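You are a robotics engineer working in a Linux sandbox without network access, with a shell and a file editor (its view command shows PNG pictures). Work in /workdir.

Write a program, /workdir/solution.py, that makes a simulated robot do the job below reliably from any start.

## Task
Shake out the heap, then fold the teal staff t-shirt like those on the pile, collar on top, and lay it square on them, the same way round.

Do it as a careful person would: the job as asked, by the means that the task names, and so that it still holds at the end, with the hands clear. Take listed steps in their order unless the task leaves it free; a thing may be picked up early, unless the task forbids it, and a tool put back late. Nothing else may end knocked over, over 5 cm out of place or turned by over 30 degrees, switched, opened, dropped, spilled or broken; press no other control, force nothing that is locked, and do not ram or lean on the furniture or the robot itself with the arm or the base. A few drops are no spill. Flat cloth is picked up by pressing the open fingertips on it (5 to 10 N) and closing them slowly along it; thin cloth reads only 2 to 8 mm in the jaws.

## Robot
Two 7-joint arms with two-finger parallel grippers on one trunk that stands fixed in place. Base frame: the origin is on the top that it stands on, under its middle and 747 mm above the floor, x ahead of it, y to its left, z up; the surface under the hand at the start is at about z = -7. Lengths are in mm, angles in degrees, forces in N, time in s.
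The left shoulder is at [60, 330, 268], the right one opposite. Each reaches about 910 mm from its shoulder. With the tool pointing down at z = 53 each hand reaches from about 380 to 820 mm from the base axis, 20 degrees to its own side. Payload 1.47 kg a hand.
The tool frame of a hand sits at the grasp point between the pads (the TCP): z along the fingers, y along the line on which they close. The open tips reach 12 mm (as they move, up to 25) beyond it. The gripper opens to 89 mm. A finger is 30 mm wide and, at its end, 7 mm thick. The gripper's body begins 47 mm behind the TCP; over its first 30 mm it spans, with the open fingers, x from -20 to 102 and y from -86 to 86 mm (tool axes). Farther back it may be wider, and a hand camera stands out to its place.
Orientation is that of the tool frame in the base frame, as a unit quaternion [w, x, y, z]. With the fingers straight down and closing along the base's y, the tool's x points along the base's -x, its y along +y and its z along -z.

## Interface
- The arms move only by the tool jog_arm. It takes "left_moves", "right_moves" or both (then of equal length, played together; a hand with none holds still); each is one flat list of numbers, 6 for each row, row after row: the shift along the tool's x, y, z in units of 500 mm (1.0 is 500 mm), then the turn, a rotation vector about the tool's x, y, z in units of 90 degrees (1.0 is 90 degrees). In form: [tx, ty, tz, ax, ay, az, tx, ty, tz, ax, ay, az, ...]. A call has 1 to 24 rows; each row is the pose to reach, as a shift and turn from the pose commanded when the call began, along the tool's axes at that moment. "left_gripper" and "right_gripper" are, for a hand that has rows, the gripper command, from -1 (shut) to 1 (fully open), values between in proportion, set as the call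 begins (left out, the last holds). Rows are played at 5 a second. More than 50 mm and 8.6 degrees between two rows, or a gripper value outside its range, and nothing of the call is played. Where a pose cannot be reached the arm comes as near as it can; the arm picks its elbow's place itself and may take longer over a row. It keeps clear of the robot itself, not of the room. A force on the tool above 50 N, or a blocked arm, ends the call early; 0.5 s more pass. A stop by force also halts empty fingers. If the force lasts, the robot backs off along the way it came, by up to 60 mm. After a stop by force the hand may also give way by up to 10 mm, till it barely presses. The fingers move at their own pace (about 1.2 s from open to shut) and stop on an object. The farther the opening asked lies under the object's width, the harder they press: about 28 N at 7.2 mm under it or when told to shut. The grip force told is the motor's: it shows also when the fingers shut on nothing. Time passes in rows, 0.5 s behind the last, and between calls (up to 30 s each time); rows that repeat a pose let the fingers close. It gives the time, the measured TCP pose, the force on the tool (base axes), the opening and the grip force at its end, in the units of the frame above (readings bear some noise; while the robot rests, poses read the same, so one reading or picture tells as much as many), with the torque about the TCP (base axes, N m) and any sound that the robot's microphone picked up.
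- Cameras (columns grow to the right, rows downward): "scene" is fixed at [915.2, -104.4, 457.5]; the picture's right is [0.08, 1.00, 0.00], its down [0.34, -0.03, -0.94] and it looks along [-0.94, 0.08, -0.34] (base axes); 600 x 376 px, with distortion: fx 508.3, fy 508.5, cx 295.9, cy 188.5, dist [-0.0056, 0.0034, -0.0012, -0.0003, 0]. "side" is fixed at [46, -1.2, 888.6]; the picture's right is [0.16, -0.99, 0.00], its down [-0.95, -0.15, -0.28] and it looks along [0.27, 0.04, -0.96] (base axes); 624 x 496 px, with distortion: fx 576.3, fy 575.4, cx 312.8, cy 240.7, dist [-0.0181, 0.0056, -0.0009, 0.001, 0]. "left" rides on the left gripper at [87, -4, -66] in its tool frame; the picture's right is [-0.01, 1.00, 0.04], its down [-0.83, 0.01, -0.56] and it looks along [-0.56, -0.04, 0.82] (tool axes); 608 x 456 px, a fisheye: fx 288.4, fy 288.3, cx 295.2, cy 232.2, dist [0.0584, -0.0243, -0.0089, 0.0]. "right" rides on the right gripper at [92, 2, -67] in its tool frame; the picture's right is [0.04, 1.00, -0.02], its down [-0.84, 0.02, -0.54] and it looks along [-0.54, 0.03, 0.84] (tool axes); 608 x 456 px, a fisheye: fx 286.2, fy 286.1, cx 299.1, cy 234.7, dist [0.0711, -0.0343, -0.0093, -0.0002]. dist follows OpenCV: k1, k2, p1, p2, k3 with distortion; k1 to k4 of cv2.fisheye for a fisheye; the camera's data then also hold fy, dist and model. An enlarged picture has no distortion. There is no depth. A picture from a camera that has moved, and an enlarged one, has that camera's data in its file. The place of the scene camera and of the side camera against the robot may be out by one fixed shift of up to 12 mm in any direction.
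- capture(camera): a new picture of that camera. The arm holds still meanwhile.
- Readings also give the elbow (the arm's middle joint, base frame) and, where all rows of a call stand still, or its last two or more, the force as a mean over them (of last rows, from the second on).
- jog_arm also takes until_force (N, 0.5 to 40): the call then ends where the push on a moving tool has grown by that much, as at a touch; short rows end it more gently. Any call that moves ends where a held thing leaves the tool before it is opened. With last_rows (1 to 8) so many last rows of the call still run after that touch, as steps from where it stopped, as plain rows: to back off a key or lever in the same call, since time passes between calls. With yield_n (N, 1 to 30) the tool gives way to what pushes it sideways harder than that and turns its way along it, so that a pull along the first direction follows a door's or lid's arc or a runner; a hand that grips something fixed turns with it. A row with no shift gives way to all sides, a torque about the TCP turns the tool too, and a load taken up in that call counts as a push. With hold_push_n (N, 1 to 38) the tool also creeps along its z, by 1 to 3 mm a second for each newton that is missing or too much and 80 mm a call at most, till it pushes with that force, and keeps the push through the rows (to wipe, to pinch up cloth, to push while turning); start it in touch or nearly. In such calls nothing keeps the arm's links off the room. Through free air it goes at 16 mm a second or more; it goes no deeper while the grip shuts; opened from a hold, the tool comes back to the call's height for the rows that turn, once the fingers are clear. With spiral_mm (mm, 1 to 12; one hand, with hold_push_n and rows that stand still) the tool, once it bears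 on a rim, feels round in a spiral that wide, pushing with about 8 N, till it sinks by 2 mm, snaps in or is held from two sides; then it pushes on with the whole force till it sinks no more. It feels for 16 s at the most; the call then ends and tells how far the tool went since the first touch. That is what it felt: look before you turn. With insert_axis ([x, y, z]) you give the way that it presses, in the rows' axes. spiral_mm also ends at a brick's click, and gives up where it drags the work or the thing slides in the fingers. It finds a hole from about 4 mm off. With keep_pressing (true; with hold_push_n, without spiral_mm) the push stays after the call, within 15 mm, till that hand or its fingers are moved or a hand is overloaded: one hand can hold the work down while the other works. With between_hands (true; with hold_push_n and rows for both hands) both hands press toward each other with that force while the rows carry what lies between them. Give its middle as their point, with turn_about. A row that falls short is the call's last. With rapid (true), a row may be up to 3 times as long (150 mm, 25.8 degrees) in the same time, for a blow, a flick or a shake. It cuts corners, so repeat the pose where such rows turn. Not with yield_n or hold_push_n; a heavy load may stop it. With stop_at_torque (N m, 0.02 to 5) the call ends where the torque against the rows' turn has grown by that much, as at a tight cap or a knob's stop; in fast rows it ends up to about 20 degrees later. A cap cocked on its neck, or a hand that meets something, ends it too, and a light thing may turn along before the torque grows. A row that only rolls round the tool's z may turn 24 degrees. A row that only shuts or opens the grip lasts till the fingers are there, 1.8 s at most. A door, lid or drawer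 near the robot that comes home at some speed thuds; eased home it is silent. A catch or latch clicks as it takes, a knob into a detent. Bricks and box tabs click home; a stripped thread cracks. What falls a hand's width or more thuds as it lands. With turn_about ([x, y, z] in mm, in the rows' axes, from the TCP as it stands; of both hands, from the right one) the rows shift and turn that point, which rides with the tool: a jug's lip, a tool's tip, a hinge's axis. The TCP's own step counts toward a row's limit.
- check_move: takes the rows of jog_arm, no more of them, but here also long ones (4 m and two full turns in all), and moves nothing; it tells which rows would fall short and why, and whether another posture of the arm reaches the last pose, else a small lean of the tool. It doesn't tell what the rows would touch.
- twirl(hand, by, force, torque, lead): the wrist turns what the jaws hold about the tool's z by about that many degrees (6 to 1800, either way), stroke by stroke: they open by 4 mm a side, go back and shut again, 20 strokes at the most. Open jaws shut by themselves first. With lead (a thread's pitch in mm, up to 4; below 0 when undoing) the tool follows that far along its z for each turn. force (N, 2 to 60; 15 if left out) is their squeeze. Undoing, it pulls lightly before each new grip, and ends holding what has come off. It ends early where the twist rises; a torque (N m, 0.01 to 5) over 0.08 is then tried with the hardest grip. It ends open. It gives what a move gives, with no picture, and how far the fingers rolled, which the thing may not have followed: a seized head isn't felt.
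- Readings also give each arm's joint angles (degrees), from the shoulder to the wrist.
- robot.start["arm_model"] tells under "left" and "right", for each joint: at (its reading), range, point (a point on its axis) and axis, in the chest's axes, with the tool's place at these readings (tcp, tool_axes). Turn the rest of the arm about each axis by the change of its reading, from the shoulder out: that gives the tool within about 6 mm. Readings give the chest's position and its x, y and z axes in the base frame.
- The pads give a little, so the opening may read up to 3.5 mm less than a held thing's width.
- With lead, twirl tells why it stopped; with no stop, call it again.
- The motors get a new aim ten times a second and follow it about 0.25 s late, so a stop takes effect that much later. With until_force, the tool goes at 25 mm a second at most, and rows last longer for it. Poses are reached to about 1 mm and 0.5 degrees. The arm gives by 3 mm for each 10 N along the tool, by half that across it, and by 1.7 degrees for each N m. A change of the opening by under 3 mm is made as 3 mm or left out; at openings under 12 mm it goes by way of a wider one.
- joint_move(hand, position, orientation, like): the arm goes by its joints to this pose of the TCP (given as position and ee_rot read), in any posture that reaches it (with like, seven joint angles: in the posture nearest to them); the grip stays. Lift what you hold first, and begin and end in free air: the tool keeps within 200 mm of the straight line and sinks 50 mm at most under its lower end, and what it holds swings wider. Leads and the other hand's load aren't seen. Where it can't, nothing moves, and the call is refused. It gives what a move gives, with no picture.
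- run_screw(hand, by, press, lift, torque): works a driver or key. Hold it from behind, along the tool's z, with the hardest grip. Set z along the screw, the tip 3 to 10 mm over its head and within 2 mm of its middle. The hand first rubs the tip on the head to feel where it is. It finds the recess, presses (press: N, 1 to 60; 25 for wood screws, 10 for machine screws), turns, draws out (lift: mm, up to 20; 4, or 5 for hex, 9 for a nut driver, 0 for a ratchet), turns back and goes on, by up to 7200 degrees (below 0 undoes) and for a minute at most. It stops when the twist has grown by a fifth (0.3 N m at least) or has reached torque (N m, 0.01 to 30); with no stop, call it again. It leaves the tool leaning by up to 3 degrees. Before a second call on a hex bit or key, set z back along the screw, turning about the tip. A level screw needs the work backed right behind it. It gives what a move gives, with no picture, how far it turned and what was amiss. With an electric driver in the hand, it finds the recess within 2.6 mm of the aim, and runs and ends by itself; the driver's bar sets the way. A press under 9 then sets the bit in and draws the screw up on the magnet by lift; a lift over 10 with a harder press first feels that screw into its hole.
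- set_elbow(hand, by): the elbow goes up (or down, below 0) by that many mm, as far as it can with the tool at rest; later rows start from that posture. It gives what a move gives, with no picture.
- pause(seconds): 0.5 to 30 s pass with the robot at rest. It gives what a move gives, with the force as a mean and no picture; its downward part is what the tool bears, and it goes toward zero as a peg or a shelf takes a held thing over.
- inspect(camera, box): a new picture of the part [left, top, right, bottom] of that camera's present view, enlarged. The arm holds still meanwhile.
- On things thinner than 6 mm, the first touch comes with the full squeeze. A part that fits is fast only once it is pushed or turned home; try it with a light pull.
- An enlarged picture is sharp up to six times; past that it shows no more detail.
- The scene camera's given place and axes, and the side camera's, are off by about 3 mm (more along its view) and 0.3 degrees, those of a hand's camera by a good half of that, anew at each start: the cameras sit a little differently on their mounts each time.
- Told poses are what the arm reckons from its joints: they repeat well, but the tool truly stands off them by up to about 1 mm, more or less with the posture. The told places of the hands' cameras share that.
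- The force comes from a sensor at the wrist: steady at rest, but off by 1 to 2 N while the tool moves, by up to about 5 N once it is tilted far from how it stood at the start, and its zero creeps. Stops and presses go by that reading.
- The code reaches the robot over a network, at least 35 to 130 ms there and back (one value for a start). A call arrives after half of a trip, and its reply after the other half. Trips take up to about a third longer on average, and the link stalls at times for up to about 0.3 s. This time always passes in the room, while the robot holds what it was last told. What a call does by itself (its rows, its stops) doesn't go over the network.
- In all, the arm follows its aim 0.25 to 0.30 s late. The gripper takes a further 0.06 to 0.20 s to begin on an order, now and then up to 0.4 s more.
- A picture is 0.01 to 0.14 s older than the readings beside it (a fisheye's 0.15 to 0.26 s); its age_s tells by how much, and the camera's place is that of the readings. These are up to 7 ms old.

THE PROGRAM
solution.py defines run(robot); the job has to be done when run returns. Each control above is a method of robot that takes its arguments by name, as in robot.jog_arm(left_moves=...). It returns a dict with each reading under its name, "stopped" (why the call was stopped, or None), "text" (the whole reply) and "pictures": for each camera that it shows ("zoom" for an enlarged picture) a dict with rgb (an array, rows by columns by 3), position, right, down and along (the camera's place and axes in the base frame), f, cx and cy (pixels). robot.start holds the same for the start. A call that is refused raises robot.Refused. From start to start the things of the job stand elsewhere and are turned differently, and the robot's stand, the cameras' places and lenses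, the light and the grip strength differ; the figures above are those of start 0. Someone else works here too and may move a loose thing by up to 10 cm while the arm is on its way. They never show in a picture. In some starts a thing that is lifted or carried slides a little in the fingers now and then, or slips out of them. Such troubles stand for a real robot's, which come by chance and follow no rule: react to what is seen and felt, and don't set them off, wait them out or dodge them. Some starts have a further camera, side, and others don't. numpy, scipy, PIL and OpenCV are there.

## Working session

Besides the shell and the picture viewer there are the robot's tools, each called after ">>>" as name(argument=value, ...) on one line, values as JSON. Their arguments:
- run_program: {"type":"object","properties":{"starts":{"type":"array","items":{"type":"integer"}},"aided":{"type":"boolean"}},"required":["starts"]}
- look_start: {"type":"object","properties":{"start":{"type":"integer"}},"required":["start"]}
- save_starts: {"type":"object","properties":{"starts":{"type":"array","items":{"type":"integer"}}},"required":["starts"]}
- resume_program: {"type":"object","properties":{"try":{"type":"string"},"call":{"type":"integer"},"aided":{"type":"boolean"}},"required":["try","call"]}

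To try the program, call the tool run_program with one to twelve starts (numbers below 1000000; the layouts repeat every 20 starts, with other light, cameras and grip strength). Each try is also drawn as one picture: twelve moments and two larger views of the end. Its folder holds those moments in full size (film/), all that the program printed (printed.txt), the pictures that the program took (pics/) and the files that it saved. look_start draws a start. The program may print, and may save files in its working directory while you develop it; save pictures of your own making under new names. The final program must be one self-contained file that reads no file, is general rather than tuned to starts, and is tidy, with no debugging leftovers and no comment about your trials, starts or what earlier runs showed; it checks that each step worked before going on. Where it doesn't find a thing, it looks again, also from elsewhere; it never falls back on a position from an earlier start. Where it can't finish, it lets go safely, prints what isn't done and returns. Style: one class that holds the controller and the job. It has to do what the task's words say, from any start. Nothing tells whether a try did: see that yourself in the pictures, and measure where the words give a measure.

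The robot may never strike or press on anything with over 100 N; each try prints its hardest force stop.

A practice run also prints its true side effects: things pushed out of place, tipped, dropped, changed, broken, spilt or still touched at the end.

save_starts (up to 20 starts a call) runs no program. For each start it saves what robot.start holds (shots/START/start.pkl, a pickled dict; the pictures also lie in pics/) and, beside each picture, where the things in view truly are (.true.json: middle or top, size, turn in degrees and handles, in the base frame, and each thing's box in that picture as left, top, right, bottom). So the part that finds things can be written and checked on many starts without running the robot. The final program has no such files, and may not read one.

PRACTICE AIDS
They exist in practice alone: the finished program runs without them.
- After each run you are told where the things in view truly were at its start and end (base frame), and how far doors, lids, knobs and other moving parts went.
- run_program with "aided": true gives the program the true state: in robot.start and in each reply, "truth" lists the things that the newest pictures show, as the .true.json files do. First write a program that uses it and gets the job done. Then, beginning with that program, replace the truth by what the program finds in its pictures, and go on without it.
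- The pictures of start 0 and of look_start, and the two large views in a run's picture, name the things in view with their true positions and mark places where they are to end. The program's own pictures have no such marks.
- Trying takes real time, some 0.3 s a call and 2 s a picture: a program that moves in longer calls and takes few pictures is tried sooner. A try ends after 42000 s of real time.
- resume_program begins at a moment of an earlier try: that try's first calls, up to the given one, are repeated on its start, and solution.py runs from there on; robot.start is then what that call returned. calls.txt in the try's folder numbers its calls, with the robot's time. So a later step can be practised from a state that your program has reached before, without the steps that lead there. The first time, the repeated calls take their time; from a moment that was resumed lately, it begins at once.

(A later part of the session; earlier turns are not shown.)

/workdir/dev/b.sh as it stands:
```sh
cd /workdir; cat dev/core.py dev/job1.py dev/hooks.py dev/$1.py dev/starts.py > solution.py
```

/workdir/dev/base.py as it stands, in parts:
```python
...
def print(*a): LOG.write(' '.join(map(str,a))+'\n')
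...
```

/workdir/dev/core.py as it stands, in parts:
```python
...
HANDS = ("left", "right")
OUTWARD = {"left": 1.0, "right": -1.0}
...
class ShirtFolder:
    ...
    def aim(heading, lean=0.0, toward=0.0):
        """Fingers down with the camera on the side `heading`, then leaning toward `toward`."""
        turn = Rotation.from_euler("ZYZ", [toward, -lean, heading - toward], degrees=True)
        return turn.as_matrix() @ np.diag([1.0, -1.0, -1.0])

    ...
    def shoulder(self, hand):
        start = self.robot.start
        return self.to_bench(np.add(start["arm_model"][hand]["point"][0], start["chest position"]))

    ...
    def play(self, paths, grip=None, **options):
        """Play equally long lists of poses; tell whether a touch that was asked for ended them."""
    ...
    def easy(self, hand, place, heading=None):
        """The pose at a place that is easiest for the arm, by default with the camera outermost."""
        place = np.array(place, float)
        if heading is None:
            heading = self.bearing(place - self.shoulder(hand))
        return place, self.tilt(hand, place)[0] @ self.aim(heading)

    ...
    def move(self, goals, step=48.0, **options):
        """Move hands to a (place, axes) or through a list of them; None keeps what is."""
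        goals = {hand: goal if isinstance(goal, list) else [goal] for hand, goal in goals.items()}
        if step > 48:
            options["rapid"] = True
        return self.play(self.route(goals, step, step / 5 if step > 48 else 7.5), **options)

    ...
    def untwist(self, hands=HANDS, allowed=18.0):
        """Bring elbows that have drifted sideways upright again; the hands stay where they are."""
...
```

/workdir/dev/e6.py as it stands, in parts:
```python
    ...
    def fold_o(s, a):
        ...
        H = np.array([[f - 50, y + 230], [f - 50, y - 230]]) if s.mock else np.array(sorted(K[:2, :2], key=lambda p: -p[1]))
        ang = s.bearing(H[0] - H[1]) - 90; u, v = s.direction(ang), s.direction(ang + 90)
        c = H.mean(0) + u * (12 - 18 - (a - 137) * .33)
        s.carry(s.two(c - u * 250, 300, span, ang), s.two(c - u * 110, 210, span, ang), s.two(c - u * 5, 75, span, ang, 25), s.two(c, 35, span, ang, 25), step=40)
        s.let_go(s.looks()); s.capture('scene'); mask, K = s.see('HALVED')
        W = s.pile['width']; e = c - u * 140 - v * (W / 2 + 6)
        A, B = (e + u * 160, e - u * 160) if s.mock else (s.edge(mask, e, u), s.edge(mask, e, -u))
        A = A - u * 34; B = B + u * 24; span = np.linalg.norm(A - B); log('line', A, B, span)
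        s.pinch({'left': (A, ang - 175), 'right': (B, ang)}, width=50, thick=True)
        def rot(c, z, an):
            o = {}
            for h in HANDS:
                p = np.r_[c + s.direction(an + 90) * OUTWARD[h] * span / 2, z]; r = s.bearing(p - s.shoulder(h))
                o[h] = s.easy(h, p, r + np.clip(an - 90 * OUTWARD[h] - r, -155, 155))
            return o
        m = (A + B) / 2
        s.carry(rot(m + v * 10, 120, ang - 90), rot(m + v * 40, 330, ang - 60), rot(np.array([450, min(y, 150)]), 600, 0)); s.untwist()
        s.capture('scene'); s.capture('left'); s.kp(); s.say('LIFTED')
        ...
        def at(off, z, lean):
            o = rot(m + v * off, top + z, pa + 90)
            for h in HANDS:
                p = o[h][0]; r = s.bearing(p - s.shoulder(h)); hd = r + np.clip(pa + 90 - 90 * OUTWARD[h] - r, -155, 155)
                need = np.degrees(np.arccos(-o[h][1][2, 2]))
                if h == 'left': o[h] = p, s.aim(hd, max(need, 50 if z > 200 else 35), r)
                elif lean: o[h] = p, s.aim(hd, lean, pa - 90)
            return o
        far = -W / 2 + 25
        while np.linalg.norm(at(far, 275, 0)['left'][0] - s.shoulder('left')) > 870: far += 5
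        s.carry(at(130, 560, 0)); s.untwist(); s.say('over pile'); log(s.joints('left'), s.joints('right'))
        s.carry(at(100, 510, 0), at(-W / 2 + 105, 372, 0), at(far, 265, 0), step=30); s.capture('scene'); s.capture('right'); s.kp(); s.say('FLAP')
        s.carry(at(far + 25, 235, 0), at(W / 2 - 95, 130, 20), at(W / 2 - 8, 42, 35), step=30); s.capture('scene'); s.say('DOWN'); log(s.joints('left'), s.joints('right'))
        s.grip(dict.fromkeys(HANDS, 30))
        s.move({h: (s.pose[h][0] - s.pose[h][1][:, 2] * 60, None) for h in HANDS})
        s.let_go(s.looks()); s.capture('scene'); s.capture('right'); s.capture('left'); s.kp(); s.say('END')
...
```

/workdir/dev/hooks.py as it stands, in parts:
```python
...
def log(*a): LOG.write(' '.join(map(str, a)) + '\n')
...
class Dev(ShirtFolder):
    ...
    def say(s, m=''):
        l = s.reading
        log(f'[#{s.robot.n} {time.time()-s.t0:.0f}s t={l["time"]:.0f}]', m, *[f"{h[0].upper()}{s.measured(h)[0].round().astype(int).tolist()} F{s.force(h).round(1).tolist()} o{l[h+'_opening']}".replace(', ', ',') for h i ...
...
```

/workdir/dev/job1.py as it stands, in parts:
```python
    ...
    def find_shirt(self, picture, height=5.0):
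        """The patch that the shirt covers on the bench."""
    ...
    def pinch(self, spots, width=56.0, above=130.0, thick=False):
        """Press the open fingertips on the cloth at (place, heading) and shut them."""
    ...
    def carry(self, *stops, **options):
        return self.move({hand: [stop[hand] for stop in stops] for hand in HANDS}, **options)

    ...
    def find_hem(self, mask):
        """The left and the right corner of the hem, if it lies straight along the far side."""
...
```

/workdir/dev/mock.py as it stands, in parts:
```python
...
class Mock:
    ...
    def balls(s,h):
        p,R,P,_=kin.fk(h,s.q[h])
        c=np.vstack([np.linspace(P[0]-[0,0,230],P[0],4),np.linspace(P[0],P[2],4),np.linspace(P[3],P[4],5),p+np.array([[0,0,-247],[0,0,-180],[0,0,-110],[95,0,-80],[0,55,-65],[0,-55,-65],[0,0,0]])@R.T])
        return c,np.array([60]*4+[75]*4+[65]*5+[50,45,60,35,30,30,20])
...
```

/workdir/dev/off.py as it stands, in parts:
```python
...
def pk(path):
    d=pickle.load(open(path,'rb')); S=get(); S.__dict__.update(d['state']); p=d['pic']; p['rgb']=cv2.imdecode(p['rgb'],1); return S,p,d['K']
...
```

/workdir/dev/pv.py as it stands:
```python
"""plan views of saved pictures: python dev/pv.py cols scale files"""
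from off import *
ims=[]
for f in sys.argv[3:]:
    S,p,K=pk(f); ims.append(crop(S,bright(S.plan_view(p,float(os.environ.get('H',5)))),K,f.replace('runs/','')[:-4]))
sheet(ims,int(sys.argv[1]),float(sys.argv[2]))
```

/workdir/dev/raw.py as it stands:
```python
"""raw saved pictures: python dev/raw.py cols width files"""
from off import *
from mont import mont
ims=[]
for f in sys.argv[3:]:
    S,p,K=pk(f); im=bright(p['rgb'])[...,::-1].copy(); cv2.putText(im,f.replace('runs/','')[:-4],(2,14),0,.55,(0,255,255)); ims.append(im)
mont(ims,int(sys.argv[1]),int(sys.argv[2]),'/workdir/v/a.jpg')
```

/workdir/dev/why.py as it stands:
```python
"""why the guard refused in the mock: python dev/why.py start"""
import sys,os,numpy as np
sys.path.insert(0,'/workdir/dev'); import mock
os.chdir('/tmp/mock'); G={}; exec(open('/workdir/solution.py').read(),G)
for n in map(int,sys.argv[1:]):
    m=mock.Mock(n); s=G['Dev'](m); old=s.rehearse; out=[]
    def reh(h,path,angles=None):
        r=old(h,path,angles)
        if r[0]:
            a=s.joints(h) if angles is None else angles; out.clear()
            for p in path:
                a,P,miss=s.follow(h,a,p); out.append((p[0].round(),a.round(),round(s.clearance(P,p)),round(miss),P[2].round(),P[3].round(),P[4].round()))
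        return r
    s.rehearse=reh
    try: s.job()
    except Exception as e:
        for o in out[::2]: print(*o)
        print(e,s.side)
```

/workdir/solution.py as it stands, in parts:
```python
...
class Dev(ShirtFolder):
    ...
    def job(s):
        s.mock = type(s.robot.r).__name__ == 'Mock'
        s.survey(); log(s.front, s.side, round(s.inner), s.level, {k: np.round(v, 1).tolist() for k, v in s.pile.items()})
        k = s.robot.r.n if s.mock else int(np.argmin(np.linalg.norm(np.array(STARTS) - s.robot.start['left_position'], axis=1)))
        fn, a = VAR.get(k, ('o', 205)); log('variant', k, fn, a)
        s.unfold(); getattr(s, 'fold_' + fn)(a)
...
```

```bash
cd /workdir && python - <<'E'
s=open('dev/e6.py').read()
s=s.replace("""        s.pinch({'left': (A, ang - 175), 'right': (B, ang)}, width=50, thick=True)
""","""        s.move({h: [(np.r_[p, z], t) for z in (170, 80, 46)] for h, p, t in (('left', A, s.aim(ang - 172, 8, ang + 180)), ('right', B, s.aim(ang + 8, 8, ang)))}, step=80, grip=dict.fromkeys(HANDS, 50))
        s.play({h: [s.pose[h]] * 6 for h in HANDS}, hold_push_n=6); s.say('pressed')
        s.play({h: [s.pose[h]] * 2 for h in HANDS}, dict.fromkeys(HANDS, 0), hold_push_n=7); s.say('pinched')
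""")
s=s.replace("""                o[h] = s.easy(h, p, r + np.clip(an - 90 * OUTWARD[h] - r, -155, 155))
""","""                o[h] = s.easy(h, p, r + np.clip(an - 90 * OUTWARD[h] + (30 if an < 45 else -25) - r, -155, 155))
""")
s=s.replace("need = np.degrees(np.arccos(-o[h][1][2, 2]))","need = np.degrees(np.arccos(min(1, -o[h][1][2, 2])))")
s=s.replace("max(need, 50 if z > 200 else 35)","max(need, np.interp(np.linalg.norm((p - s.shoulder(h))[:2]), [480, 620], [15, 50]) if z > 200 else 35)")
s=s.replace("hd = r + np.clip(pa + 90 - 90 * OUTWARD[h] - r, -155, 155)","hd = r + np.clip(pa + 90 - 90 * OUTWARD[h] - (25 if z > 200 else 12) - r, -155, 155)")
s=s.replace("s.carry(at(130, 560, 0)); s.untwist()","s.carry(rot(np.array([430, 0.]), 590, 40)); s.untwist(); s.carry(at(120, 545, 0)); s.untwist()")
open('dev/e6.py','w').write(s)
E
sh dev/b.sh e6 && python dev/mock.py 1 2 4 6 7 12 13 9 18| cut -c1-130; cat > /tmp/t.py <<'E'
import sys; sys.path.insert(0,'/workdir/dev')
from off import *
for f in 'start7/p043 start7/p057 start7/p076 start8/p042 start8/p056 start19/p041 start19/p055 start5/p041 start12/p041 start13/p042'.split():
    S,p,K=pk(f'/workdir/runs/007_{f}_left.pkl'); print(f,S.find_hem(S.find_shirt(p)),K[:2,:2].ravel())
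    n=int(f[-3:])-1; S,p,K=pk(f'/workdir/runs/007_{f[:-3]}{n:03d}_right.pkl'); print('   R',S.find_hem(S.find_shirt(p)))
E
python /tmp/t.py
```

```text
1 t 180 gap (-40, 87, (17, 9)) j3 43 | [#99 3s t=180] END L[450,242,490] F[0.0,0.0,0.0] o89 R[450,-259,490] F[0.0,0.0,0.0] o89
2 t 186 gap (-38, 89, (17, 9)) j3 58 | [#101 3s t=186] END L[450,294,490] F[0.0,0.0,0.0] o89 R[450,-206,490] F[0.0,0.0,0.0] o89
4 t 179 gap (-18, 87, (17, 9)) j3 41 | [#99 3s t=179] END L[450,274,490] F[0.0,0.0,0.0] o89 R[450,-204,490] F[0.0,0.0,0.0] o89
6 t 181 gap (-19, 87, (17, 9)) j3 44 | [#99 3s t=181] END L[450,267,490] F[0.0,0.0,0.0] o89 R[450,-206,490] F[0.0,0.0,0.0] o89
7 t 181 gap (-4, 86, (16, 16)) j3 44 | [#99 3s t=181] END L[450,283,490] F[0.0,0.0,0.0] o89 R[450,-179,490] F[0.0,0.0,0.0] o89
12 t 182 gap (-35, 88, (17, 9)) j3 48 | [#100 3s t=182] END L[450,279,490] F[0.0,0.0,0.0] o89 R[450,-213,490] F[0.0,0.0,0.0] o89
13 t 182 gap (-13, 86, (16, 16)) j3 46 | [#100 3s t=182] END L[450,303,490] F[0.0,0.0,0.0] o89 R[450,-189,490] F[0.0,0.0,0.0] o89
9 t 151 gap (-7, 34, (13, 16)) j3 48 | [#77 2s t=151] Trouble('the right arm has no room at [ 303. -186.  257.]') L[450,62,490] F[
18 t 183 gap (-24, 88, (17, 9)) j3 41 | [#100 3s t=183] END L[450,251,490] F[0.0,0.0,0.0] o89 R[450,-244,490] F[0.0,0.0,0.0] o89
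start7/p043 None [284.2  96.  246.1 218.5]
   R None
start7/p057 (array([502.6, 499.6]), array([563.9,  36.7])) [563.   34.6 502.7 496.5]
   R (array([497.6, 505. ]), array([565. ,  47.6]))
start7/p076 None [609.7  44.6 612.2 510.1]
   R (array([611.6, 510.7]), array([617.3,  44.6]))
start8/p042 None [338.8 272.  266.  535.7]
   R None
start8/p056 (array([505.1, 425.3]), array([459.4, -33.3])) [460.6 -36.2 505.9 424.7]
   R (array([492. , 435.7]), array([455.5, -32.9]))
start19/p041 None [199.1 -98.9 402.9   7.4]
   R None
start19/p055 (array([516. , 336.4]), array([ 554.4, -133.7])) [ 555.1 -141.4  511.2  329.8]
   R None
start5/p041 None [320.  -7. 207.   2.]
   R None
start12/p041 None [242.   -7.5 342.8   3.9]
   R None
start13/p042 None [239.1  23.7 263.1 107. ]
   R None
```

```bash
cd /workdir && cat > /tmp/d.py <<'E'
import sys,os,numpy as np
sys.path.insert(0,'/workdir/dev'); import mock
os.chdir('/tmp/mock'); G={}; exec(open('/workdir/solution.py').read(),G)
m=mock.Mock(int(sys.argv[1])); s=G['Dev'](m); old=m.check
def chk():
    m.gap=(999,0); old()
    if m.gap[0]<int(sys.argv[2]):
        i,j=m.gap[2] or (0,0); print(m.gap,m.c['left'][0],m.c['right'][0],m.balls('left')[0][i],m.balls('right')[0][j],m.q['right'])
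m.check=chk; s.job()
E
python /tmp/d.py 2 10
```

```text
(2, 79, (16, 16)) [500. 200. 227.] [290.  99. 227.] [439. 143. 319.] [373. 114. 319.] [ 55.   1.  10. 117.  -8.  59.  59.]
(-6, 87, (16, 16)) [282.   6. 589.] [500. -56. 589.] [366.  -6. 680.] [384. -47. 633.] [  36.    4.   -4.   59.    0.   91. -134.]
(-14, 87, (16, 16)) [263. -31. 589.] [494. -49. 589.] [347. -38. 680.] [379. -42. 634.] [  36.    5.   -4.   58.    0.   93. -134.]
(1, 87, (16, 16)) [245. -65. 589.] [489. -43. 589.] [328. -66. 681.] [373. -38. 635.] [  37.    4.   -3.   58.    0.   93. -134.]
(-11, 87, (17, 10)) [228. -97. 589.] [483. -38. 589.] [ 209. -131.  665.] [ 231. -212.  669.] [  37.    4.   -3.   59.    0.   93. -134.]
(-18, 89, (17, 10)) [ 230. -104.  578.] [485. -44. 578.] [ 211. -139.  653.] [ 237. -210.  667.] [  37.    5.   -3.   58.    0.   95. -134.]
(-20, 89, (17, 10)) [ 231. -111.  565.] [486. -51. 565.] [ 213. -146.  640.] [ 241. -211.  664.] [  36.    5.   -3.   59.    0.   96. -135.]
(-23, 89, (17, 10)) [ 233. -117.  554.] [488. -57. 554.] [ 215. -153.  629.] [ 250. -208.  661.] [  36.    7.   -4.   58.    1.   99. -136.]
(-20, 89, (17, 10)) [ 236. -133.  537.] [492. -73. 537.] [ 217. -165.  613.] [ 260. -209.  656.] [  35.    8.   -5.   58.    1.  102. -138.]
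(-21, 89, (17, 9)) [ 240. -148.  522.] [495. -88. 522.] [ 219. -175.  599.] [ 204. -247.  601.] [  33.    8.   -5.   59.    1.  103. -140.]
(-33, 89, (17, 9)) [ 243. -162.  506.] [ 498. -102.  506.] [ 221. -186.  585.] [ 216. -246.  596.] [  32.   10.   -6.   58.    1.  106. -141.]
(-38, 89, (17, 9)) [ 247. -177.  491.] [ 502. -117.  491.] [ 223. -195.  570.] [ 223. -248.  592.] [  31.   11.   -7.   59.    1.  108. -143.]
(-35, 89, (17, 9)) [ 251. -194.  473.] [ 506. -134.  473.] [ 225. -206.  553.] [ 225. -254.  590.] [  30.   11.   -7.   63.    1.  107. -145.]
(-22, 89, (17, 9)) [ 255. -212.  454.] [ 510. -152.  454.] [ 227. -218.  534.] [ 216. -265.  589.] [  29.    7.   -8.   70.    1.  102. -147.]
(-7, 89, (17, 9)) [ 259. -230.  434.] [ 514. -170.  434.] [ 229. -230.  514.] [ 210. -275.  587.] [  28.    5.   -9.   77.    1.   98. -149.]
(7, 89, (17, 9)) [ 263. -247.  416.] [ 518. -188.  416.] [ 231. -241.  494.] [ 205. -283.  584.] [  27.    3.  -10.   82.    1.   95. -151.]
(6, 97, (16, 16)) [250.   7. 252.] [471. -25. 252.] [328.  49. 340.] [399.  55. 315.] [  46.   31.   -4.   71.  -12.  104. -109.]
(6, 97, (16, 16)) [268.  38. 276.] [470. -41. 276.] [350.  72. 363.] [420.  52. 342.] [  43.   28.   -6.   70.   -5.  107. -100.]
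```

```bash
cd /workdir && python - <<'E'
s=open('dev/e6.py').read()
s=s.replace("s.carry(rot(np.array([430, 0.]), 590, 40)); s.untwist(); s.carry(at(120, 545, 0)); s.untwist()","s.carry(rot(np.array([430, s.inner + 120]), 500, 40)); s.untwist(); s.carry(at(200, 400, 0)); s.untwist()")
s=s.replace("s.carry(at(100, 510, 0), at(-W / 2 + 105, 372, 0), at(far, 265, 0), step=30)","s.carry(at(-W / 2 + 115, 375, 0), at(far, 265, 0), step=30)")
s=s.replace("[480, 620], [15, 50]","[420, 580], [15, 62]")
open('dev/e6.py','w').write(s)
E
sh dev/b.sh e6 && python dev/mock.py 1 2 3 4 5 6 7 8 12 13 14 19| cut -c1-130
```

```text
1 t 180 gap (-12, 85, (16, 16)) j3 43 | [#99 3s t=180] END L[450,242,490] F[0.0,0.0,0.0] o89 R[450,-259,490] F[0.0,0.0,0.0] o89
2 t 186 gap (-35, 87, (16, 16)) j3 58 | [#101 3s t=186] END L[450,294,490] F[0.0,0.0,0.0] o89 R[450,-206,490] F[0.0,0.0,0.0] o89
3 t 162 gap (14, 62, (17, 18)) j3 50 | [#88 3s t=162] END L[450,181,490] F[0.0,0.0,0.0] o89 R[450,-288,490] F[0.0,0.0,0.0] o89
4 t 160 gap (1, 77, (16, 16)) j3 41 | [#84 3s t=160] Trouble('the left arm has no room at [253.  55. 464.]') L[346,198,500] F[0.0,
5 t 161 gap (14, 62, (17, 18)) j3 44 | [#88 3s t=161] END L[450,277,490] F[0.0,0.0,0.0] o89 R[450,-216,490] F[0.0,0.0,0.0] o89
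6 t 181 gap (-16, 85, (16, 16)) j3 44 | [#99 3s t=181] END L[450,267,490] F[0.0,0.0,0.0] o89 R[450,-206,490] F[0.0,0.0,0.0] o89
7 t 162 gap (0, 77, (16, 16)) j3 44 | [#84 3s t=162] Trouble('the left arm has no room at [291.  94. 467.]') L[346,201,500] F[0.0,
8 t 158 gap (14, 63, (17, 18)) j3 53 | [#87 3s t=158] END L[450,289,490] F[0.0,0.0,0.0] o89 R[450,-201,490] F[0.0,0.0,0.0] o89
12 t 182 gap (-27, 86, (16, 16)) j3 48 | [#100 3s t=182] END L[450,279,490] F[0.0,0.0,0.0] o89 R[450,-213,490] F[0.0,0.0,0.0] o89
13 t 180 gap (-20, 86, (16, 16)) j3 46 | [#99 3s t=180] END L[450,303,490] F[0.0,0.0,0.0] o89 R[450,-189,490] F[0.0,0.0,0.0] o89
14 t 162 gap (14, 62, (17, 18)) j3 38 | [#88 3s t=162] END L[450,246,490] F[0.0,0.0,0.0] o89 R[450,-228,490] F[0.0,0.0,0.0] o89
19 t 163 gap (14, 62, (17, 18)) j3 42 | [#88 3s t=163] END L[450,167,490] F[0.0,0.0,0.0] o89 R[450,-296,490] F[0.0,0.0,0.0] o89
```

```bash
cd /workdir && python - <<'E'
s=open('dev/e6.py').read()
s=s.replace("(30 if an < 45 else -25)","25").replace("- (25 if z > 200 else 12)","+ (25 if z > 200 else 10)").replace("[15, 62]","[0, 62]").replace("at(200, 400, 0)","at(170, 395, 0)")
open('dev/e6.py','w').write(s)
E
sh dev/b.sh e6 && python dev/mock.py 1 2 4 6 7 12 13 | cut -c1-130
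```

```text
1 t 181 gap (2, 77, (16, 16)) j3 50 | [#99 3s t=181] END L[450,242,490] F[0.0,0.0,0.0] o89 R[450,-259,490] F[0.0,0.0,0.0] o89
2 t 186 gap (2, 79, (16, 16)) j3 58 | [#101 3s t=186] END L[450,294,490] F[0.0,0.0,0.0] o89 R[450,-206,490] F[0.0,0.0,0.0] o89
4 t 172 gap (-1, 89, ()) j3 175 | [#93 3s t=172] Trouble("the left hand can't reach [412. 223. 446.]") L[201,-56,136] F[0.0,0.0,0.
6 t 181 gap (1, 77, (16, 16)) j3 47 | [#99 3s t=181] END L[450,267,490] F[0.0,0.0,0.0] o89 R[450,-206,490] F[0.0,0.0,0.0] o89
7 t 175 gap (0, 77, (16, 16)) j3 106 | [#94 3s t=175] Trouble('the left arm has no room at [238. -18. 206.]') L[238,-18,136] F[0.0
12 t 182 gap (2, 78, (16, 16)) j3 48 | [#100 3s t=182] END L[450,279,490] F[0.0,0.0,0.0] o89 R[450,-213,490] F[0.0,0.0,0.0] o89
13 t 183 gap (2, 78, (16, 16)) j3 53 | [#100 3s t=183] END L[450,303,490] F[0.0,0.0,0.0] o89 R[450,-189,490] F[0.0,0.0,0.0] o89
```

```bash
cd /workdir && python - <<'E'
s=open('dev/e6.py').read()
s=s.replace("if z > 200 else 35)","if z > 200 else np.interp(np.linalg.norm((p - s.shoulder(h))[:2]), [400, 560], [8, 35]))")
open('dev/e6.py','w').write(s)
E
sh dev/b.sh e6 && python dev/mock.py 1 2 4 6 7 12 13 | cut -c1-100
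```

```text
1 t 181 gap (2, 77, (16, 16)) j3 42 | [#99 3s t=181] END L[450,242,490] F[0.0,0.0,0.0] o89 R[450,-25
2 t 186 gap (-9, 97, (16, 16)) j3 58 | [#101 3s t=186] END L[450,294,490] F[0.0,0.0,0.0] o89 R[450,-
4 t 175 gap (-3, 94, (16, 16)) j3 175 | [#97 3s t=175] END L[450,274,490] F[0.0,0.0,0.0] o89 R[450,-
6 t 178 gap (1, 77, (16, 16)) j3 47 | [#98 3s t=178] END L[450,267,490] F[0.0,0.0,0.0] o89 R[450,-20
7 t 179 gap (0, 77, (16, 16)) j3 135 | [#98 3s t=179] END L[450,283,490] F[0.0,0.0,0.0] o89 R[450,-1
12 t 182 gap (-5, 96, (16, 16)) j3 48 | [#100 3s t=182] END L[450,279,490] F[0.0,0.0,0.0] o89 R[450,
13 t 180 gap (1, 96, (16, 16)) j3 48 | [#99 3s t=180] END L[450,303,490] F[0.0,0.0,0.0] o89 R[450,-1
```

>>> run_program(starts=[1,2,3,4,5,6,7,8,12,13,14,19], aided=true)

```text
start 1: the program ran to its end; ended at 58 s after 23 calls; force stops 0; side effects: staff tee is still touched; picture: runs/011_start1/film.png
truly, at the start (base frame, mm): teal staff t-shirt middle [302.0, 123.0, 33.0], its own corners (two of the hem, then the upper outer ends) [[229.0, 224.0, -2.0], [227.0, 165.0, 18.0], [182.0, 204.0, 6.0], [370.0, 174.0, -6.0]], the middle of its top edge [260.0, 6.0, -2.0], 14% lying open; folded teal t-shirt middle [345.0, -284.0, 29.0]
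truly, at the end (base frame, mm): teal staff t-shirt middle [407.0, -37.0, 104.0], its own corners (two of the hem, then the upper outer ends) [[379.0, -185.0, 374.0], [399.0, -192.0, 350.0], [312.0, 29.0, 5.0], [342.0, 90.0, -6.0]], the middle of its top edge [454.0, 206.0, 4.0], 17% lying open; folded teal t-shirt middle [345.0, -284.0, 29.0]; folded teal t-shirt middle [352.0, -290.0, 10.0]; shirt board middle [350.0, -288.0, -3.0], turned 89.0 degrees

start 2: the program ran to its end; ended at 55 s after 26 calls; force stops 0; side effects: staff tee is still touched; picture: runs/011_start2/film.png
truly, at the start (base frame, mm): teal staff t-shirt middle [282.0, 173.0, 43.0], its own corners (two of the hem, then the upper outer ends) [[268.0, 266.0, 3.0], [301.0, 164.0, 1.0], [152.0, 246.0, 11.0], [337.0, 246.0, 1.0]], the middle of its top edge [257.0, 62.0, 4.0], 12% lying open; folded teal t-shirt middle [368.0, -188.0, 36.0]; folded teal t-shirt middle [375.0, -193.0, 17.0]; shirt board middle [373.0, -191.0, 4.0], turned 99.0 degrees
truly, at the end (base frame, mm): teal staff t-shirt middle [427.0, 11.0, 116.0], its own corners (two of the hem, then the upper outer ends) [[466.0, 235.0, 1.0], [411.0, 84.0, 35.0], [418.0, -112.0, 451.0], [353.0, 173.0, 5.0]], the middle of its top edge [492.0, -9.0, 113.0], 16% lying open

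start 3: the program ran to its end; ended at 213 s after 96 calls; force stops 0; side effects: none; picture: runs/011_start3/film.png
truly, at the start (base frame, mm): teal staff t-shirt middle [299.0, 49.0, 32.0], its own corners (two of the hem, then the upper outer ends) [[298.0, 99.0, -6.0], [312.0, -7.0, -6.0], [167.0, 128.0, -6.0], [362.0, 66.0, -6.0]], the middle of its top edge [191.0, 17.0, -6.0], 14% lying open; folded teal t-shirt middle [333.0, -317.0, 29.0]; folded teal t-shirt middle [339.0, -323.0, 10.0]; shirt board middle [337.0, -321.0, -3.0], turned 88.0 degrees
truly, at the end (base frame, mm): teal staff t-shirt middle [441.0, 46.0, 12.0], its own corners (two of the hem, then the upper outer ends) [[266.0, 11.0, 8.0], [292.0, 135.0, 0.0], [479.0, 154.0, 18.0], [483.0, -77.0, -6.0]], the middle of its top edge [320.0, 57.0, 13.0], 22% lying open

start 4: the program ran to its end; ended at 123 s after 49 calls; force stops 1, the hardest at 67 N; side effects: staff tee is still touched; picture: runs/011_start4/film.png
truly, at the start (base frame, mm): teal staff t-shirt middle [300.0, 123.0, 35.0], its own corners (two of the hem, then the upper outer ends) [[297.0, 217.0, -5.0], [318.0, 111.0, -7.0], [179.0, 209.0, 3.0], [363.0, 189.0, -8.0]], the middle of its top edge [263.0, 15.0, -4.0], 12% lying open; folded teal t-shirt middle [337.0, -216.0, 27.0]; folded teal t-shirt middle [343.0, -222.0, 8.0]; shirt board middle [341.0, -220.0, -5.0], turned 88.0 degrees
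truly, at the end (base frame, mm): teal staff t-shirt middle [281.0, 145.0, 34.0], its own corners (two of the hem, then the upper outer ends) [[346.0, 88.0, 42.0], [343.0, 61.0, 15.0], [380.0, 45.0, 99.0], [240.0, 415.0, 16.0]], the middle of its top edge [205.0, 300.0, -7.0], 19% lying open; folded teal t-shirt middle [337.0, -216.0, 27.0]; folded teal t-shirt middle [343.0, -222.0, 8.0]; shirt board middle [341.0, -220.0, -5.0], turned 88.0 degrees

start 5: the program ran to its end; ended at 179 s after 65 calls; force stops 0; side effects: staff tee is still touched; picture: runs/011_start5/film.png
truly, at the start (base frame, mm): teal staff t-shirt middle [263.0, 171.0, 36.0], its own corners (two of the hem, then the upper outer ends) [[272.0, 268.0, 0.0], [310.0, 161.0, 0.0], [158.0, 235.0, 12.0], [352.0, 233.0, -1.0]], the middle of its top edge [261.0, 44.0, 3.0], 14% lying open; folded teal t-shirt middle [356.0, -216.0, 35.0]; folded teal t-shirt middle [362.0, -222.0, 16.0]; shirt board middle [361.0, -220.0, 2.0], turned 84.0 degrees
truly, at the end (base frame, mm): teal staff t-shirt middle [332.0, 179.0, 20.0], its own corners (two of the hem, then the upper outer ends) [[408.0, 377.0, 0.0], [262.0, 556.0, 1.0], [587.0, 207.0, 0.0], [250.0, -67.0, 82.0]], the middle of its top edge [362.0, -73.0, 42.0], 48% lying open; folded teal t-shirt middle [357.0, -216.0, 34.0]; folded teal t-shirt middle [362.0, -222.0, 16.0]; shirt board middle [361.0, -220.0, 2.0], turned 84.0 degrees; orange plug middle [245.0, -448.0, 9.0], turned 91.0 degrees; blue plug middle [218.0, -465.0, 9.0], turned 90.0 degrees; green plug middle [231.0, -483.0, 9.0], turned 90.0 degrees; yellow plug middle [195.0, -501.0, 9.0], turned 90.0 degrees

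start 6: the program ran to its end; ended at 58 s after 26 calls; force stops 0; side effects: staff tee is still touched; picture: runs/011_start6/film.png
truly, at the start (base frame, mm): teal staff t-shirt middle [288.0, 114.0, 37.0], its own corners (two of the hem, then the upper outer ends) [[286.0, 208.0, -3.0], [305.0, 102.0, -5.0], [168.0, 203.0, 5.0], [352.0, 178.0, -5.0]], the middle of its top edge [249.0, 7.0, -2.0], 12% lying open; folded teal t-shirt middle [362.0, -224.0, 30.0]; folded teal t-shirt middle [368.0, -230.0, 11.0]; shirt board middle [367.0, -228.0, -2.0], turned 88.0 degrees
truly, at the end (base frame, mm): teal staff t-shirt middle [437.0, -46.0, 118.0], its own corners (two of the hem, then the upper outer ends) [[371.0, 162.0, -5.0], [402.0, 22.0, 31.0], [393.0, -168.0, 430.0], [480.0, 140.0, 7.0]], the middle of its top edge [417.0, -128.0, 82.0], 17% lying open; folded teal t-shirt middle [362.0, -224.0, 30.0]

start 7: the program ran to its end; ended at 57 s after 23 calls; force stops 0; side effects: staff tee is still touched; picture: runs/011_start7/film.png
truly, at the start (base frame, mm): teal staff t-shirt middle [248.0, 117.0, 42.0], its own corners (two of the hem, then the upper outer ends) [[252.0, 23.0, 2.0], [230.0, 128.0, 0.0], [369.0, 31.0, 10.0], [186.0, 51.0, -1.0]], the middle of its top edge [285.0, 224.0, 3.0], 12% lying open; folded teal t-shirt middle [362.0, -194.0, 34.0]; folded teal t-shirt middle [368.0, -200.0, 15.0]; shirt board middle [366.0, -198.0, 2.0], turned 87.0 degrees
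truly, at the end (base frame, mm): teal staff t-shirt middle [407.0, -60.0, 132.0], its own corners (two of the hem, then the upper outer ends) [[401.0, -160.0, 544.0], [411.0, -200.0, 132.0], [509.0, 150.0, 0.0], [384.0, -99.0, 45.0]], the middle of its top edge [447.0, 73.0, 0.0], 18% lying open

start 8: the program ran to its end; ended at 180 s after 67 calls; force stops 0; side effects: staff tee is still touched; picture: runs/011_start8/film.png
truly, at the start (base frame, mm): teal staff t-shirt middle [195.0, 172.0, 42.0], its own corners (two of the hem, then the upper outer ends) [[209.0, 80.0, 1.0], [176.0, 182.0, -1.0], [325.0, 101.0, 10.0], [140.0, 100.0, -1.0]], the middle of its top edge [219.0, 284.0, 2.0], 12% lying open; folded teal t-shirt middle [351.0, -177.0, 34.0]; folded teal t-shirt middle [358.0, -182.0, 15.0]; shirt board middle [356.0, -180.0, 2.0], turned 94.0 degrees
truly, at the end (base frame, mm): teal staff t-shirt middle [222.0, 230.0, 28.0], its own corners (two of the hem, then the upper outer ends) [[260.0, 409.0, -1.0], [369.0, 11.0, 7.0], [250.0, 66.0, 19.0], [192.0, 529.0, 32.0]], the middle of its top edge [246.0, 225.0, 19.0], 29% lying open; folded teal t-shirt middle [351.0, -177.0, 34.0]; folded teal t-shirt middle [358.0, -182.0, 15.0]; shirt board middle [356.0, -180.0, 2.0], turned 94.0 degrees

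start 12: the program ran to its end; ended at 177 s after 72 calls; force stops 0; side effects: staff tee is still touched; picture: runs/011_start12/film.png
truly, at the start (base frame, mm): teal staff t-shirt middle [224.0, 148.0, 42.0], its own corners (two of the hem, then the upper outer ends) [[238.0, 55.0, 2.0], [205.0, 158.0, 0.0], [354.0, 76.0, 10.0], [169.0, 76.0, -1.0]], the middle of its top edge [249.0, 259.0, 3.0], 12% lying open; folded teal t-shirt middle [372.0, -193.0, 34.0]; folded teal t-shirt middle [379.0, -198.0, 15.0]; shirt board middle [377.0, -197.0, 2.0], turned 97.0 degrees
truly, at the end (base frame, mm): teal staff t-shirt middle [300.0, 272.0, 131.0], its own corners (two of the hem, then the upper outer ends) [[448.0, 116.0, -1.0], [468.0, 430.0, 0.0], [155.0, 488.0, 162.0], [281.0, 76.0, 204.0]], the middle of its top edge [266.0, 306.0, 261.0], 39% lying open; folded teal t-shirt middle [372.0, -193.0, 34.0]

start 13: the program ran to its end; ended at 31 s after 12 calls; force stops 0; side effects: none; picture: runs/011_start13/film.png
truly, at the start (base frame, mm): teal staff t-shirt middle [264.0, 192.0, 34.0], its own corners (two of the hem, then the upper outer ends) [[263.0, 269.0, -7.0], [284.0, 156.0, -6.0], [119.0, 181.0, -6.0], [331.0, 239.0, -8.0]], the middle of its top edge [230.0, 61.0, -4.0], 14% lying open; folded teal t-shirt middle [337.0, -201.0, 28.0]; folded teal t-shirt middle [343.0, -207.0, 9.0]; shirt board middle [342.0, -205.0, -4.0], turned 87.0 degrees
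truly, at the end (base frame, mm): teal staff t-shirt middle [410.0, 53.0, 28.0], its own corners (two of the hem, then the upper outer ends) [[506.0, 97.0, -4.0], [370.0, 37.0, -7.0], [376.0, -46.0, -5.0], [477.0, 35.0, 19.0]], the middle of its top edge [462.0, 8.0, 39.0], 13% lying open; folded teal t-shirt middle [337.0, -201.0, 28.0]; folded teal t-shirt middle [343.0, -207.0, 9.0]; shirt board middle [342.0, -205.0, -4.0], turned 87.0 degrees; orange plug middle [193.0, -426.0, 3.0], turned 87.0 degrees; green plug middle [178.0, -461.0, 3.0], turned 87.0 degrees; blue plug middle [166.0, -443.0, 3.0], turned 87.0 degrees; red plug middle [163.0, -497.0, 3.0], turned 87.0 degrees

start 14: the program ran to its end; ended at 129 s after 51 calls; force stops 1, the hardest at 63 N; side effects: staff tee is still touched; picture: runs/011_start14/film.png
truly, at the start (base frame, mm): teal staff t-shirt middle [290.0, 120.0, 31.0], its own corners (two of the hem, then the upper outer ends) [[310.0, 212.0, -7.0], [247.0, 137.0, 10.0], [190.0, 206.0, 2.0], [373.0, 178.0, -8.0]], the middle of its top edge [263.0, 10.0, -5.0], 12% lying open; folded teal t-shirt middle [361.0, -254.0, 27.0]
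truly, at the end (base frame, mm): teal staff t-shirt middle [455.0, 42.0, 190.0], its own corners (two of the hem, then the upper outer ends) [[378.0, -14.0, 136.0], [520.0, 285.0, 309.0], [497.0, 157.0, 3.0], [425.0, -142.0, 29.0]], the middle of its top edge [444.0, 26.0, -3.0], 16% lying open; folded teal t-shirt middle [362.0, -253.0, 26.0]

start 19: the program ran to its end; ended at 196 s after 87 calls; force stops 0; side effects: none; picture: runs/011_start19/film.png
truly, at the start (base frame, mm): teal staff t-shirt middle [241.0, 3.0, 38.0], its own corners (two of the hem, then the upper outer ends) [[246.0, -90.0, -2.0], [223.0, 14.0, -4.0], [364.0, -80.0, 6.0], [180.0, -64.0, -5.0]], the middle of its top edge [275.0, 112.0, -1.0], 12% lying open; folded teal t-shirt middle [351.0, -296.0, 30.0]; folded teal t-shirt middle [357.0, -302.0, 11.0]; shirt board middle [355.0, -300.0, -2.0], turned 90.0 degrees
truly, at the end (base frame, mm): teal staff t-shirt middle [456.0, 83.0, 11.0], its own corners (two of the hem, then the upper outer ends) [[256.0, -36.0, -3.0], [312.0, 192.0, -3.0], [421.0, 91.0, -2.0], [552.0, -41.0, 14.0]], the middle of its top edge [332.0, 68.0, 16.0], 32% lying open
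```

```bash
cd /workdir; cat > dev/sm.py <<'E'
"""short logs: python dev/sm.py run [starts]"""
import sys,glob,re
for f in sorted(glob.glob(f'/workdir/runs/{sys.argv[1]}_start*/log.txt'),key=lambda f:int(f.split('start')[1].split('/')[0])):
    n=f.split('start')[1].split('/')[0]
    if sys.argv[2:] and n not in sys.argv[2:]: continue
    L=open(f).read().strip().split('\n'); o=[]
    for l in L[:-1]:
        m=re.match(r'\[#(\d+) \d+s t=(\d+)\] (.*?) L\[.*?o([\d.]+) R.*o([\d.]+)$',l)
        if m and not m[3].startswith(('over','high','shaken','trailed','pressed')):
            w=re.sub(r'array|\s+(?=[-\d])(?<=[\[,] )','',m[3])[:40]; o.append(f'p({m[4]},{m[5]})'.replace('88.8','-') if w=='pinched' else f'#{m[1]} {w}')
    print(n,'|',' '.join(o),'|',L[-1][:190])
E
python dev/sm.py 011
```

```text
1 | p(8.4,-) #13 length 646.0 p(6.4,7.6) #21 length 624.8999999999999 | [#23 1335s t=57] Trouble("the left hand can't reach [ 184. -435.  112.]") L[449,279,380] F[-0.1,-0.1,0.1] o88.8 R[417,-133,400] F[-0.3,0.2,-0.3] o6.4
2 | p(8.7,-) #15 length 383.4 p(7.6,3.9) #24 length 699.1 | [#26 1384s t=55] Trouble("the left hand can't reach [ 423. -423.  127.]") L[450,280,380] F[-0.2,0.1,0.2] o88.8 R[417,-133,477] F[0.0,0.1,-0.6] o3.9
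3 | p(13.7,88.7) #13 length 447.23614610268044 p(11.2,7.6) #22 length 714.0999999999999 p(8.8,6.5) #28 stretched 682 #34 LAID 0 None p(7.9,4.0) #38 stretched 465 #44 LAID 1 None p(4.0,3.6) #48 stretched 607 #54 LAID 2 (([544.,357.]), ([528.,-93.])) p(4.0,5.2) #61 stretched 440 #68 COLLAR p(5.6,3.2) #79 PREFOLDED p(6.8,4.3) #86 HANGING #90 HALF | [#96 4289s t=213] END L[449,181,490] F[-0.3,-0.4,0.3] o88.7 R[449,-277,490] F[0.1,0.0,0.2] o88.7
4 | p(8.3,88.7) #15 length 352.5999999999998 p(6.8,6.5) #24 length 708.1999999999998 p(4.4,4.8) #30 stretched 682 #37 LAID 0 None p(4.1,8.8) #41 stretched 450 #46 LAID 1 None p(4.8,8.0) | [#49 3212s t=123] Trouble('stopped in row 4 (right hand): the force on the tool passed its limit at 67 N (the readings are from after the stop) (hand on the other arm); the commanded pose is
5 | p(4.5,-) #13 length 599.0 p(4.0,2.5) #22 length 734.0 p(6.5,2.5) #28 stretched 682 #35 LAID 0 None p(3.5,4.0) #39 stretched 528 #44 LAID 1 None p(4.0,3.2) #48 stretched 428 #54 LAID 2 None p(3.2,4.5) #59 stretched 682 #65 LAID 3 None | [#65 3775s t=179] Trouble('no hem') L[450,274,490] F[-0.4,-0.1,0.6] o88.8 R[252,-66,109] F[-0.6,0.2,-0.1] o3.5
6 | p(10.0,-) #15 length 371.4 p(8.1,4.9) #24 length 683.7 | [#26 1483s t=57] Trouble("the left hand can't reach [ 449. -421.  114.]") L[449,279,382] F[0.5,0.5,-0.5] o88.8 R[416,-134,461] F[-0.2,0.1,0.0] o4.3
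7 | p(3.7,-) #13 length 715.1 p(3.7,4.4) #21 length 782.6999999999999 | [#23 1052s t=57] Trouble("the left hand can't reach [ 388. -393.  113.]") L[450,280,382] F[-0.0,0.2,-0.1] o88.8 R[418,-132,561] F[-0.1,0.1,-0.9] o4.1
8 | p(7.6,-) #13 length 742.0 p(7.2,6.0) #21 length 606.5 p(6.4,4.4) #27 stretched 623 #34 LAID 0 None p(6.0,3.6) #38 stretched 474 #45 LAID 1 None p(4.4,2.8) #50 stretched 682 #57 LAID 2 None p(4.4,6.8) #61 stretched 467 #67 LAID 3 None | [#67 4308s t=180] Trouble('no hem') L[452,278,488] F[0.1,0.4,0.1] o88.8 R[251,63,108] F[0.2,0.1,0.7] o6.0
12 | p(6.4,-) #13 length 744.0 p(6.0,5.5) #21 length 675.6 p(6.9,5.3) #27 stretched 682 #34 LAID 0 None p(6.9,5.3) #38 stretched 659 #45 LAID 1 (([474.,457.]), ([483.,   1.])) p(4.8,2.3) #51 stretched 445 #60 COLLAR p(3.9,4.8) #64 stretched 362 #72 HALF | [#72 3470s t=177] Trouble("the left hand can't reach [478. 429.  55.]") L[244,453,339] F[-0.2,-0.5,-0.9] o3.9 R[245,91,340] F[0.0,0.4,-0.6] o4.8
13 | p(3.1,-) | [#12 536s t=31] Trouble('stopped in row 5 (left hand): the held thing left the tool; the commanded pose is now the measured one') L[425,80,861] F[-1.0,0.4,0.1] o0.0 R[471,-248,259] F[-1.3,-2
14 | p(8.4,-) #15 length 348.5999999999998 p(7.6,4.0) #24 length 737.0999999999998 p(0.0,4.0) #31 stretched 682 #38 LAID 0 None p(0.0,7.2) #42 stretched 682 #48 LAID 1 None p(4.0,4.8) | [#51 3615s t=129] Trouble('stopped in row 12 (right hand): the force on the tool passed its limit at 63 N (the readings are from after the stop); the commanded pose is now the measured one')
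19 | p(6.5,88.7) #13 length 734.6999999999999 p(5.9,6.5) #21 length 682.5999999999999 p(4.9,5.9) #27 stretched 682 #34 LAID 0 None p(4.9,4.3) #38 stretched 472 #44 LAID 1 (([405.,357.]), ([367.,-78.])) p(5.6,4.3) #50 stretched 442 #58 COLLAR p(2.9,3.2) #70 PREFOLDED p(6.5,2.0) #77 HANGING #81 HALF | [#87 3961s t=196] END L[450,171,490] F[0.2,-0.6,-1.0] o88.4 R[450,-288,491] F[0.4,0.2,-0.9] o88.7
```

View /workdir/runs/011_start3/film.png

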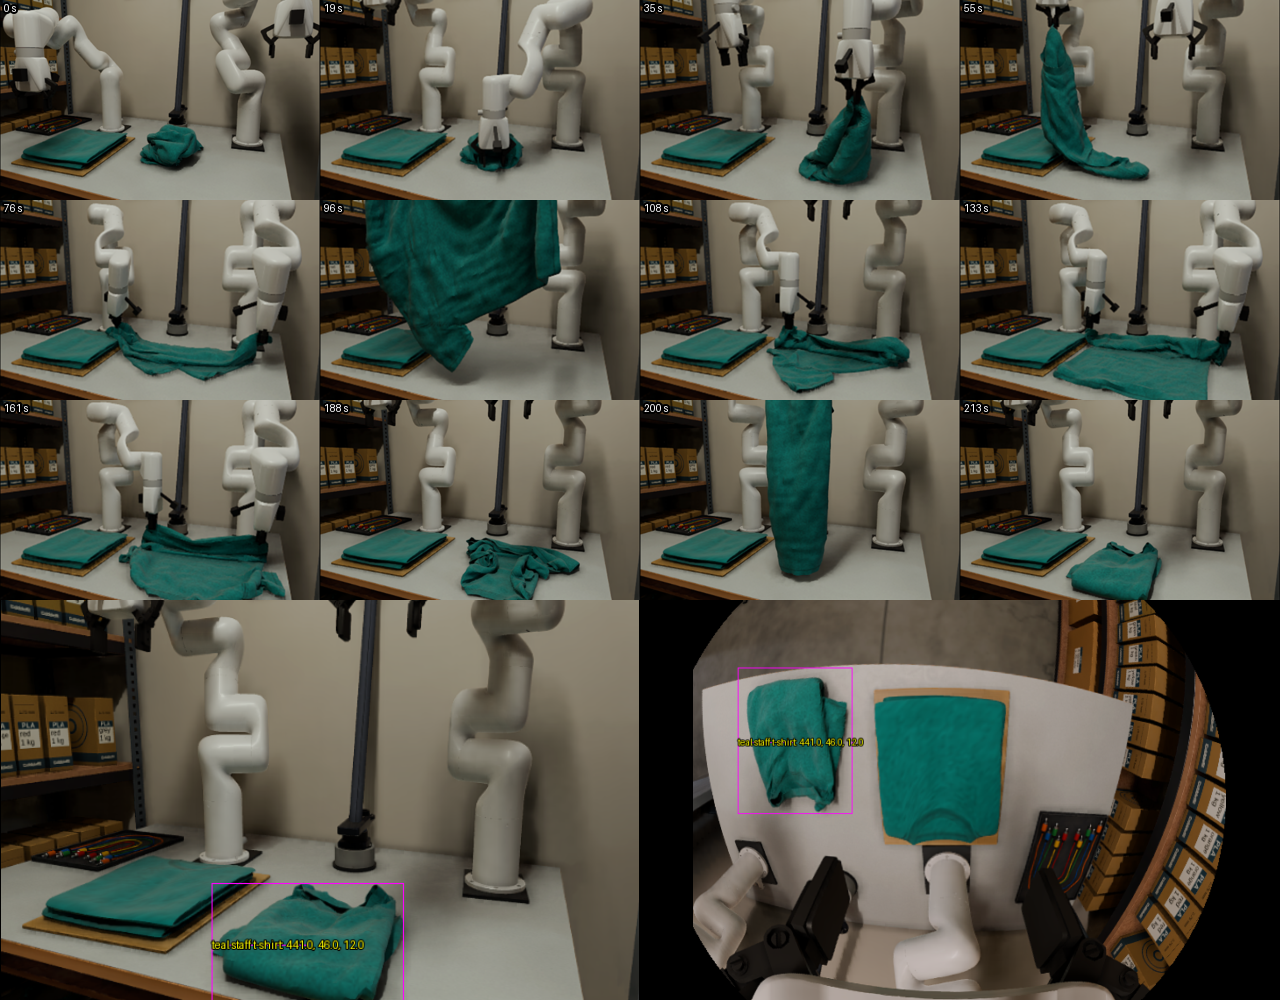

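```bash
cd /workdir
ls runs/011_start3/*.pkl runs/011_start19/*.pkl runs/011_start12/*.pkl | sed 's/runs.011_start//' | tr '\n' ' '; python dev/pv.py 4 0.85 runs/011_start3/p0{34,44,54}_*.pkl runs/011_start4/p0{37,46}_*.pkl runs/011_start5/p0{35,44,54,65}_*.pkl runs/011_start8/p0{34,45,57,67}_*.pkl runs/011_start12/p0{34,45}_*.pkl runs/011_start19/p0{34,44}_*.pkl runs/011_start14/p0{38,48}_*.pkl
```

```text
12/p003_left.pkl 12/p006_right.pkl 12/p008_left.pkl 12/p013_right.pkl 12/p015_right.pkl 12/p021_left.pkl 12/p023_left.pkl 12/p034_right.pkl 12/p045_left.pkl 12/p059_right.pkl 12/p060_left.pkl 12/p067_scene.pkl 12/p068_left.pkl 12/p070_scene.pkl 12/p071_right.pkl 12/p072_left.pkl 19/p003_left.pkl 19/p006_right.pkl 19/p008_left.pkl 19/p013_right.pkl 19/p015_right.pkl 19/p021_left.pkl 19/p023_left.pkl 19/p034_right.pkl 19/p044_left.pkl 19/p057_right.pkl 19/p058_left.pkl 19/p068_scene.pkl 19/p069_right.pkl 19/p070_left.pkl 19/p075_scene.pkl 19/p076_left.pkl 19/p077_right.pkl 19/p079_scene.pkl 19/p080_left.pkl 19/p081_right.pkl 19/p085_scene.pkl 19/p086_right.pkl 19/p087_left.pkl 3/p003_left.pkl 3/p006_right.pkl 3/p008_left.pkl 3/p013_right.pkl 3/p016_right.pkl 3/p022_left.pkl 3/p024_left.pkl 3/p034_right.pkl 3/p044_left.pkl 3/p054_right.pkl 3/p067_right.pkl 3/p068_left.pkl 3/p077_scene.pkl 3/p078_right.pkl 3/p079_left.pkl 3/p084_scene.pkl 3/p085_left.pkl 3/p086_right.pkl 3/p088_scene.pkl 3/p089_left.pkl 3/p090_right.pkl 3/p094_scene.pkl 3/p095_right.pkl 3/p096_left.pkl 
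```

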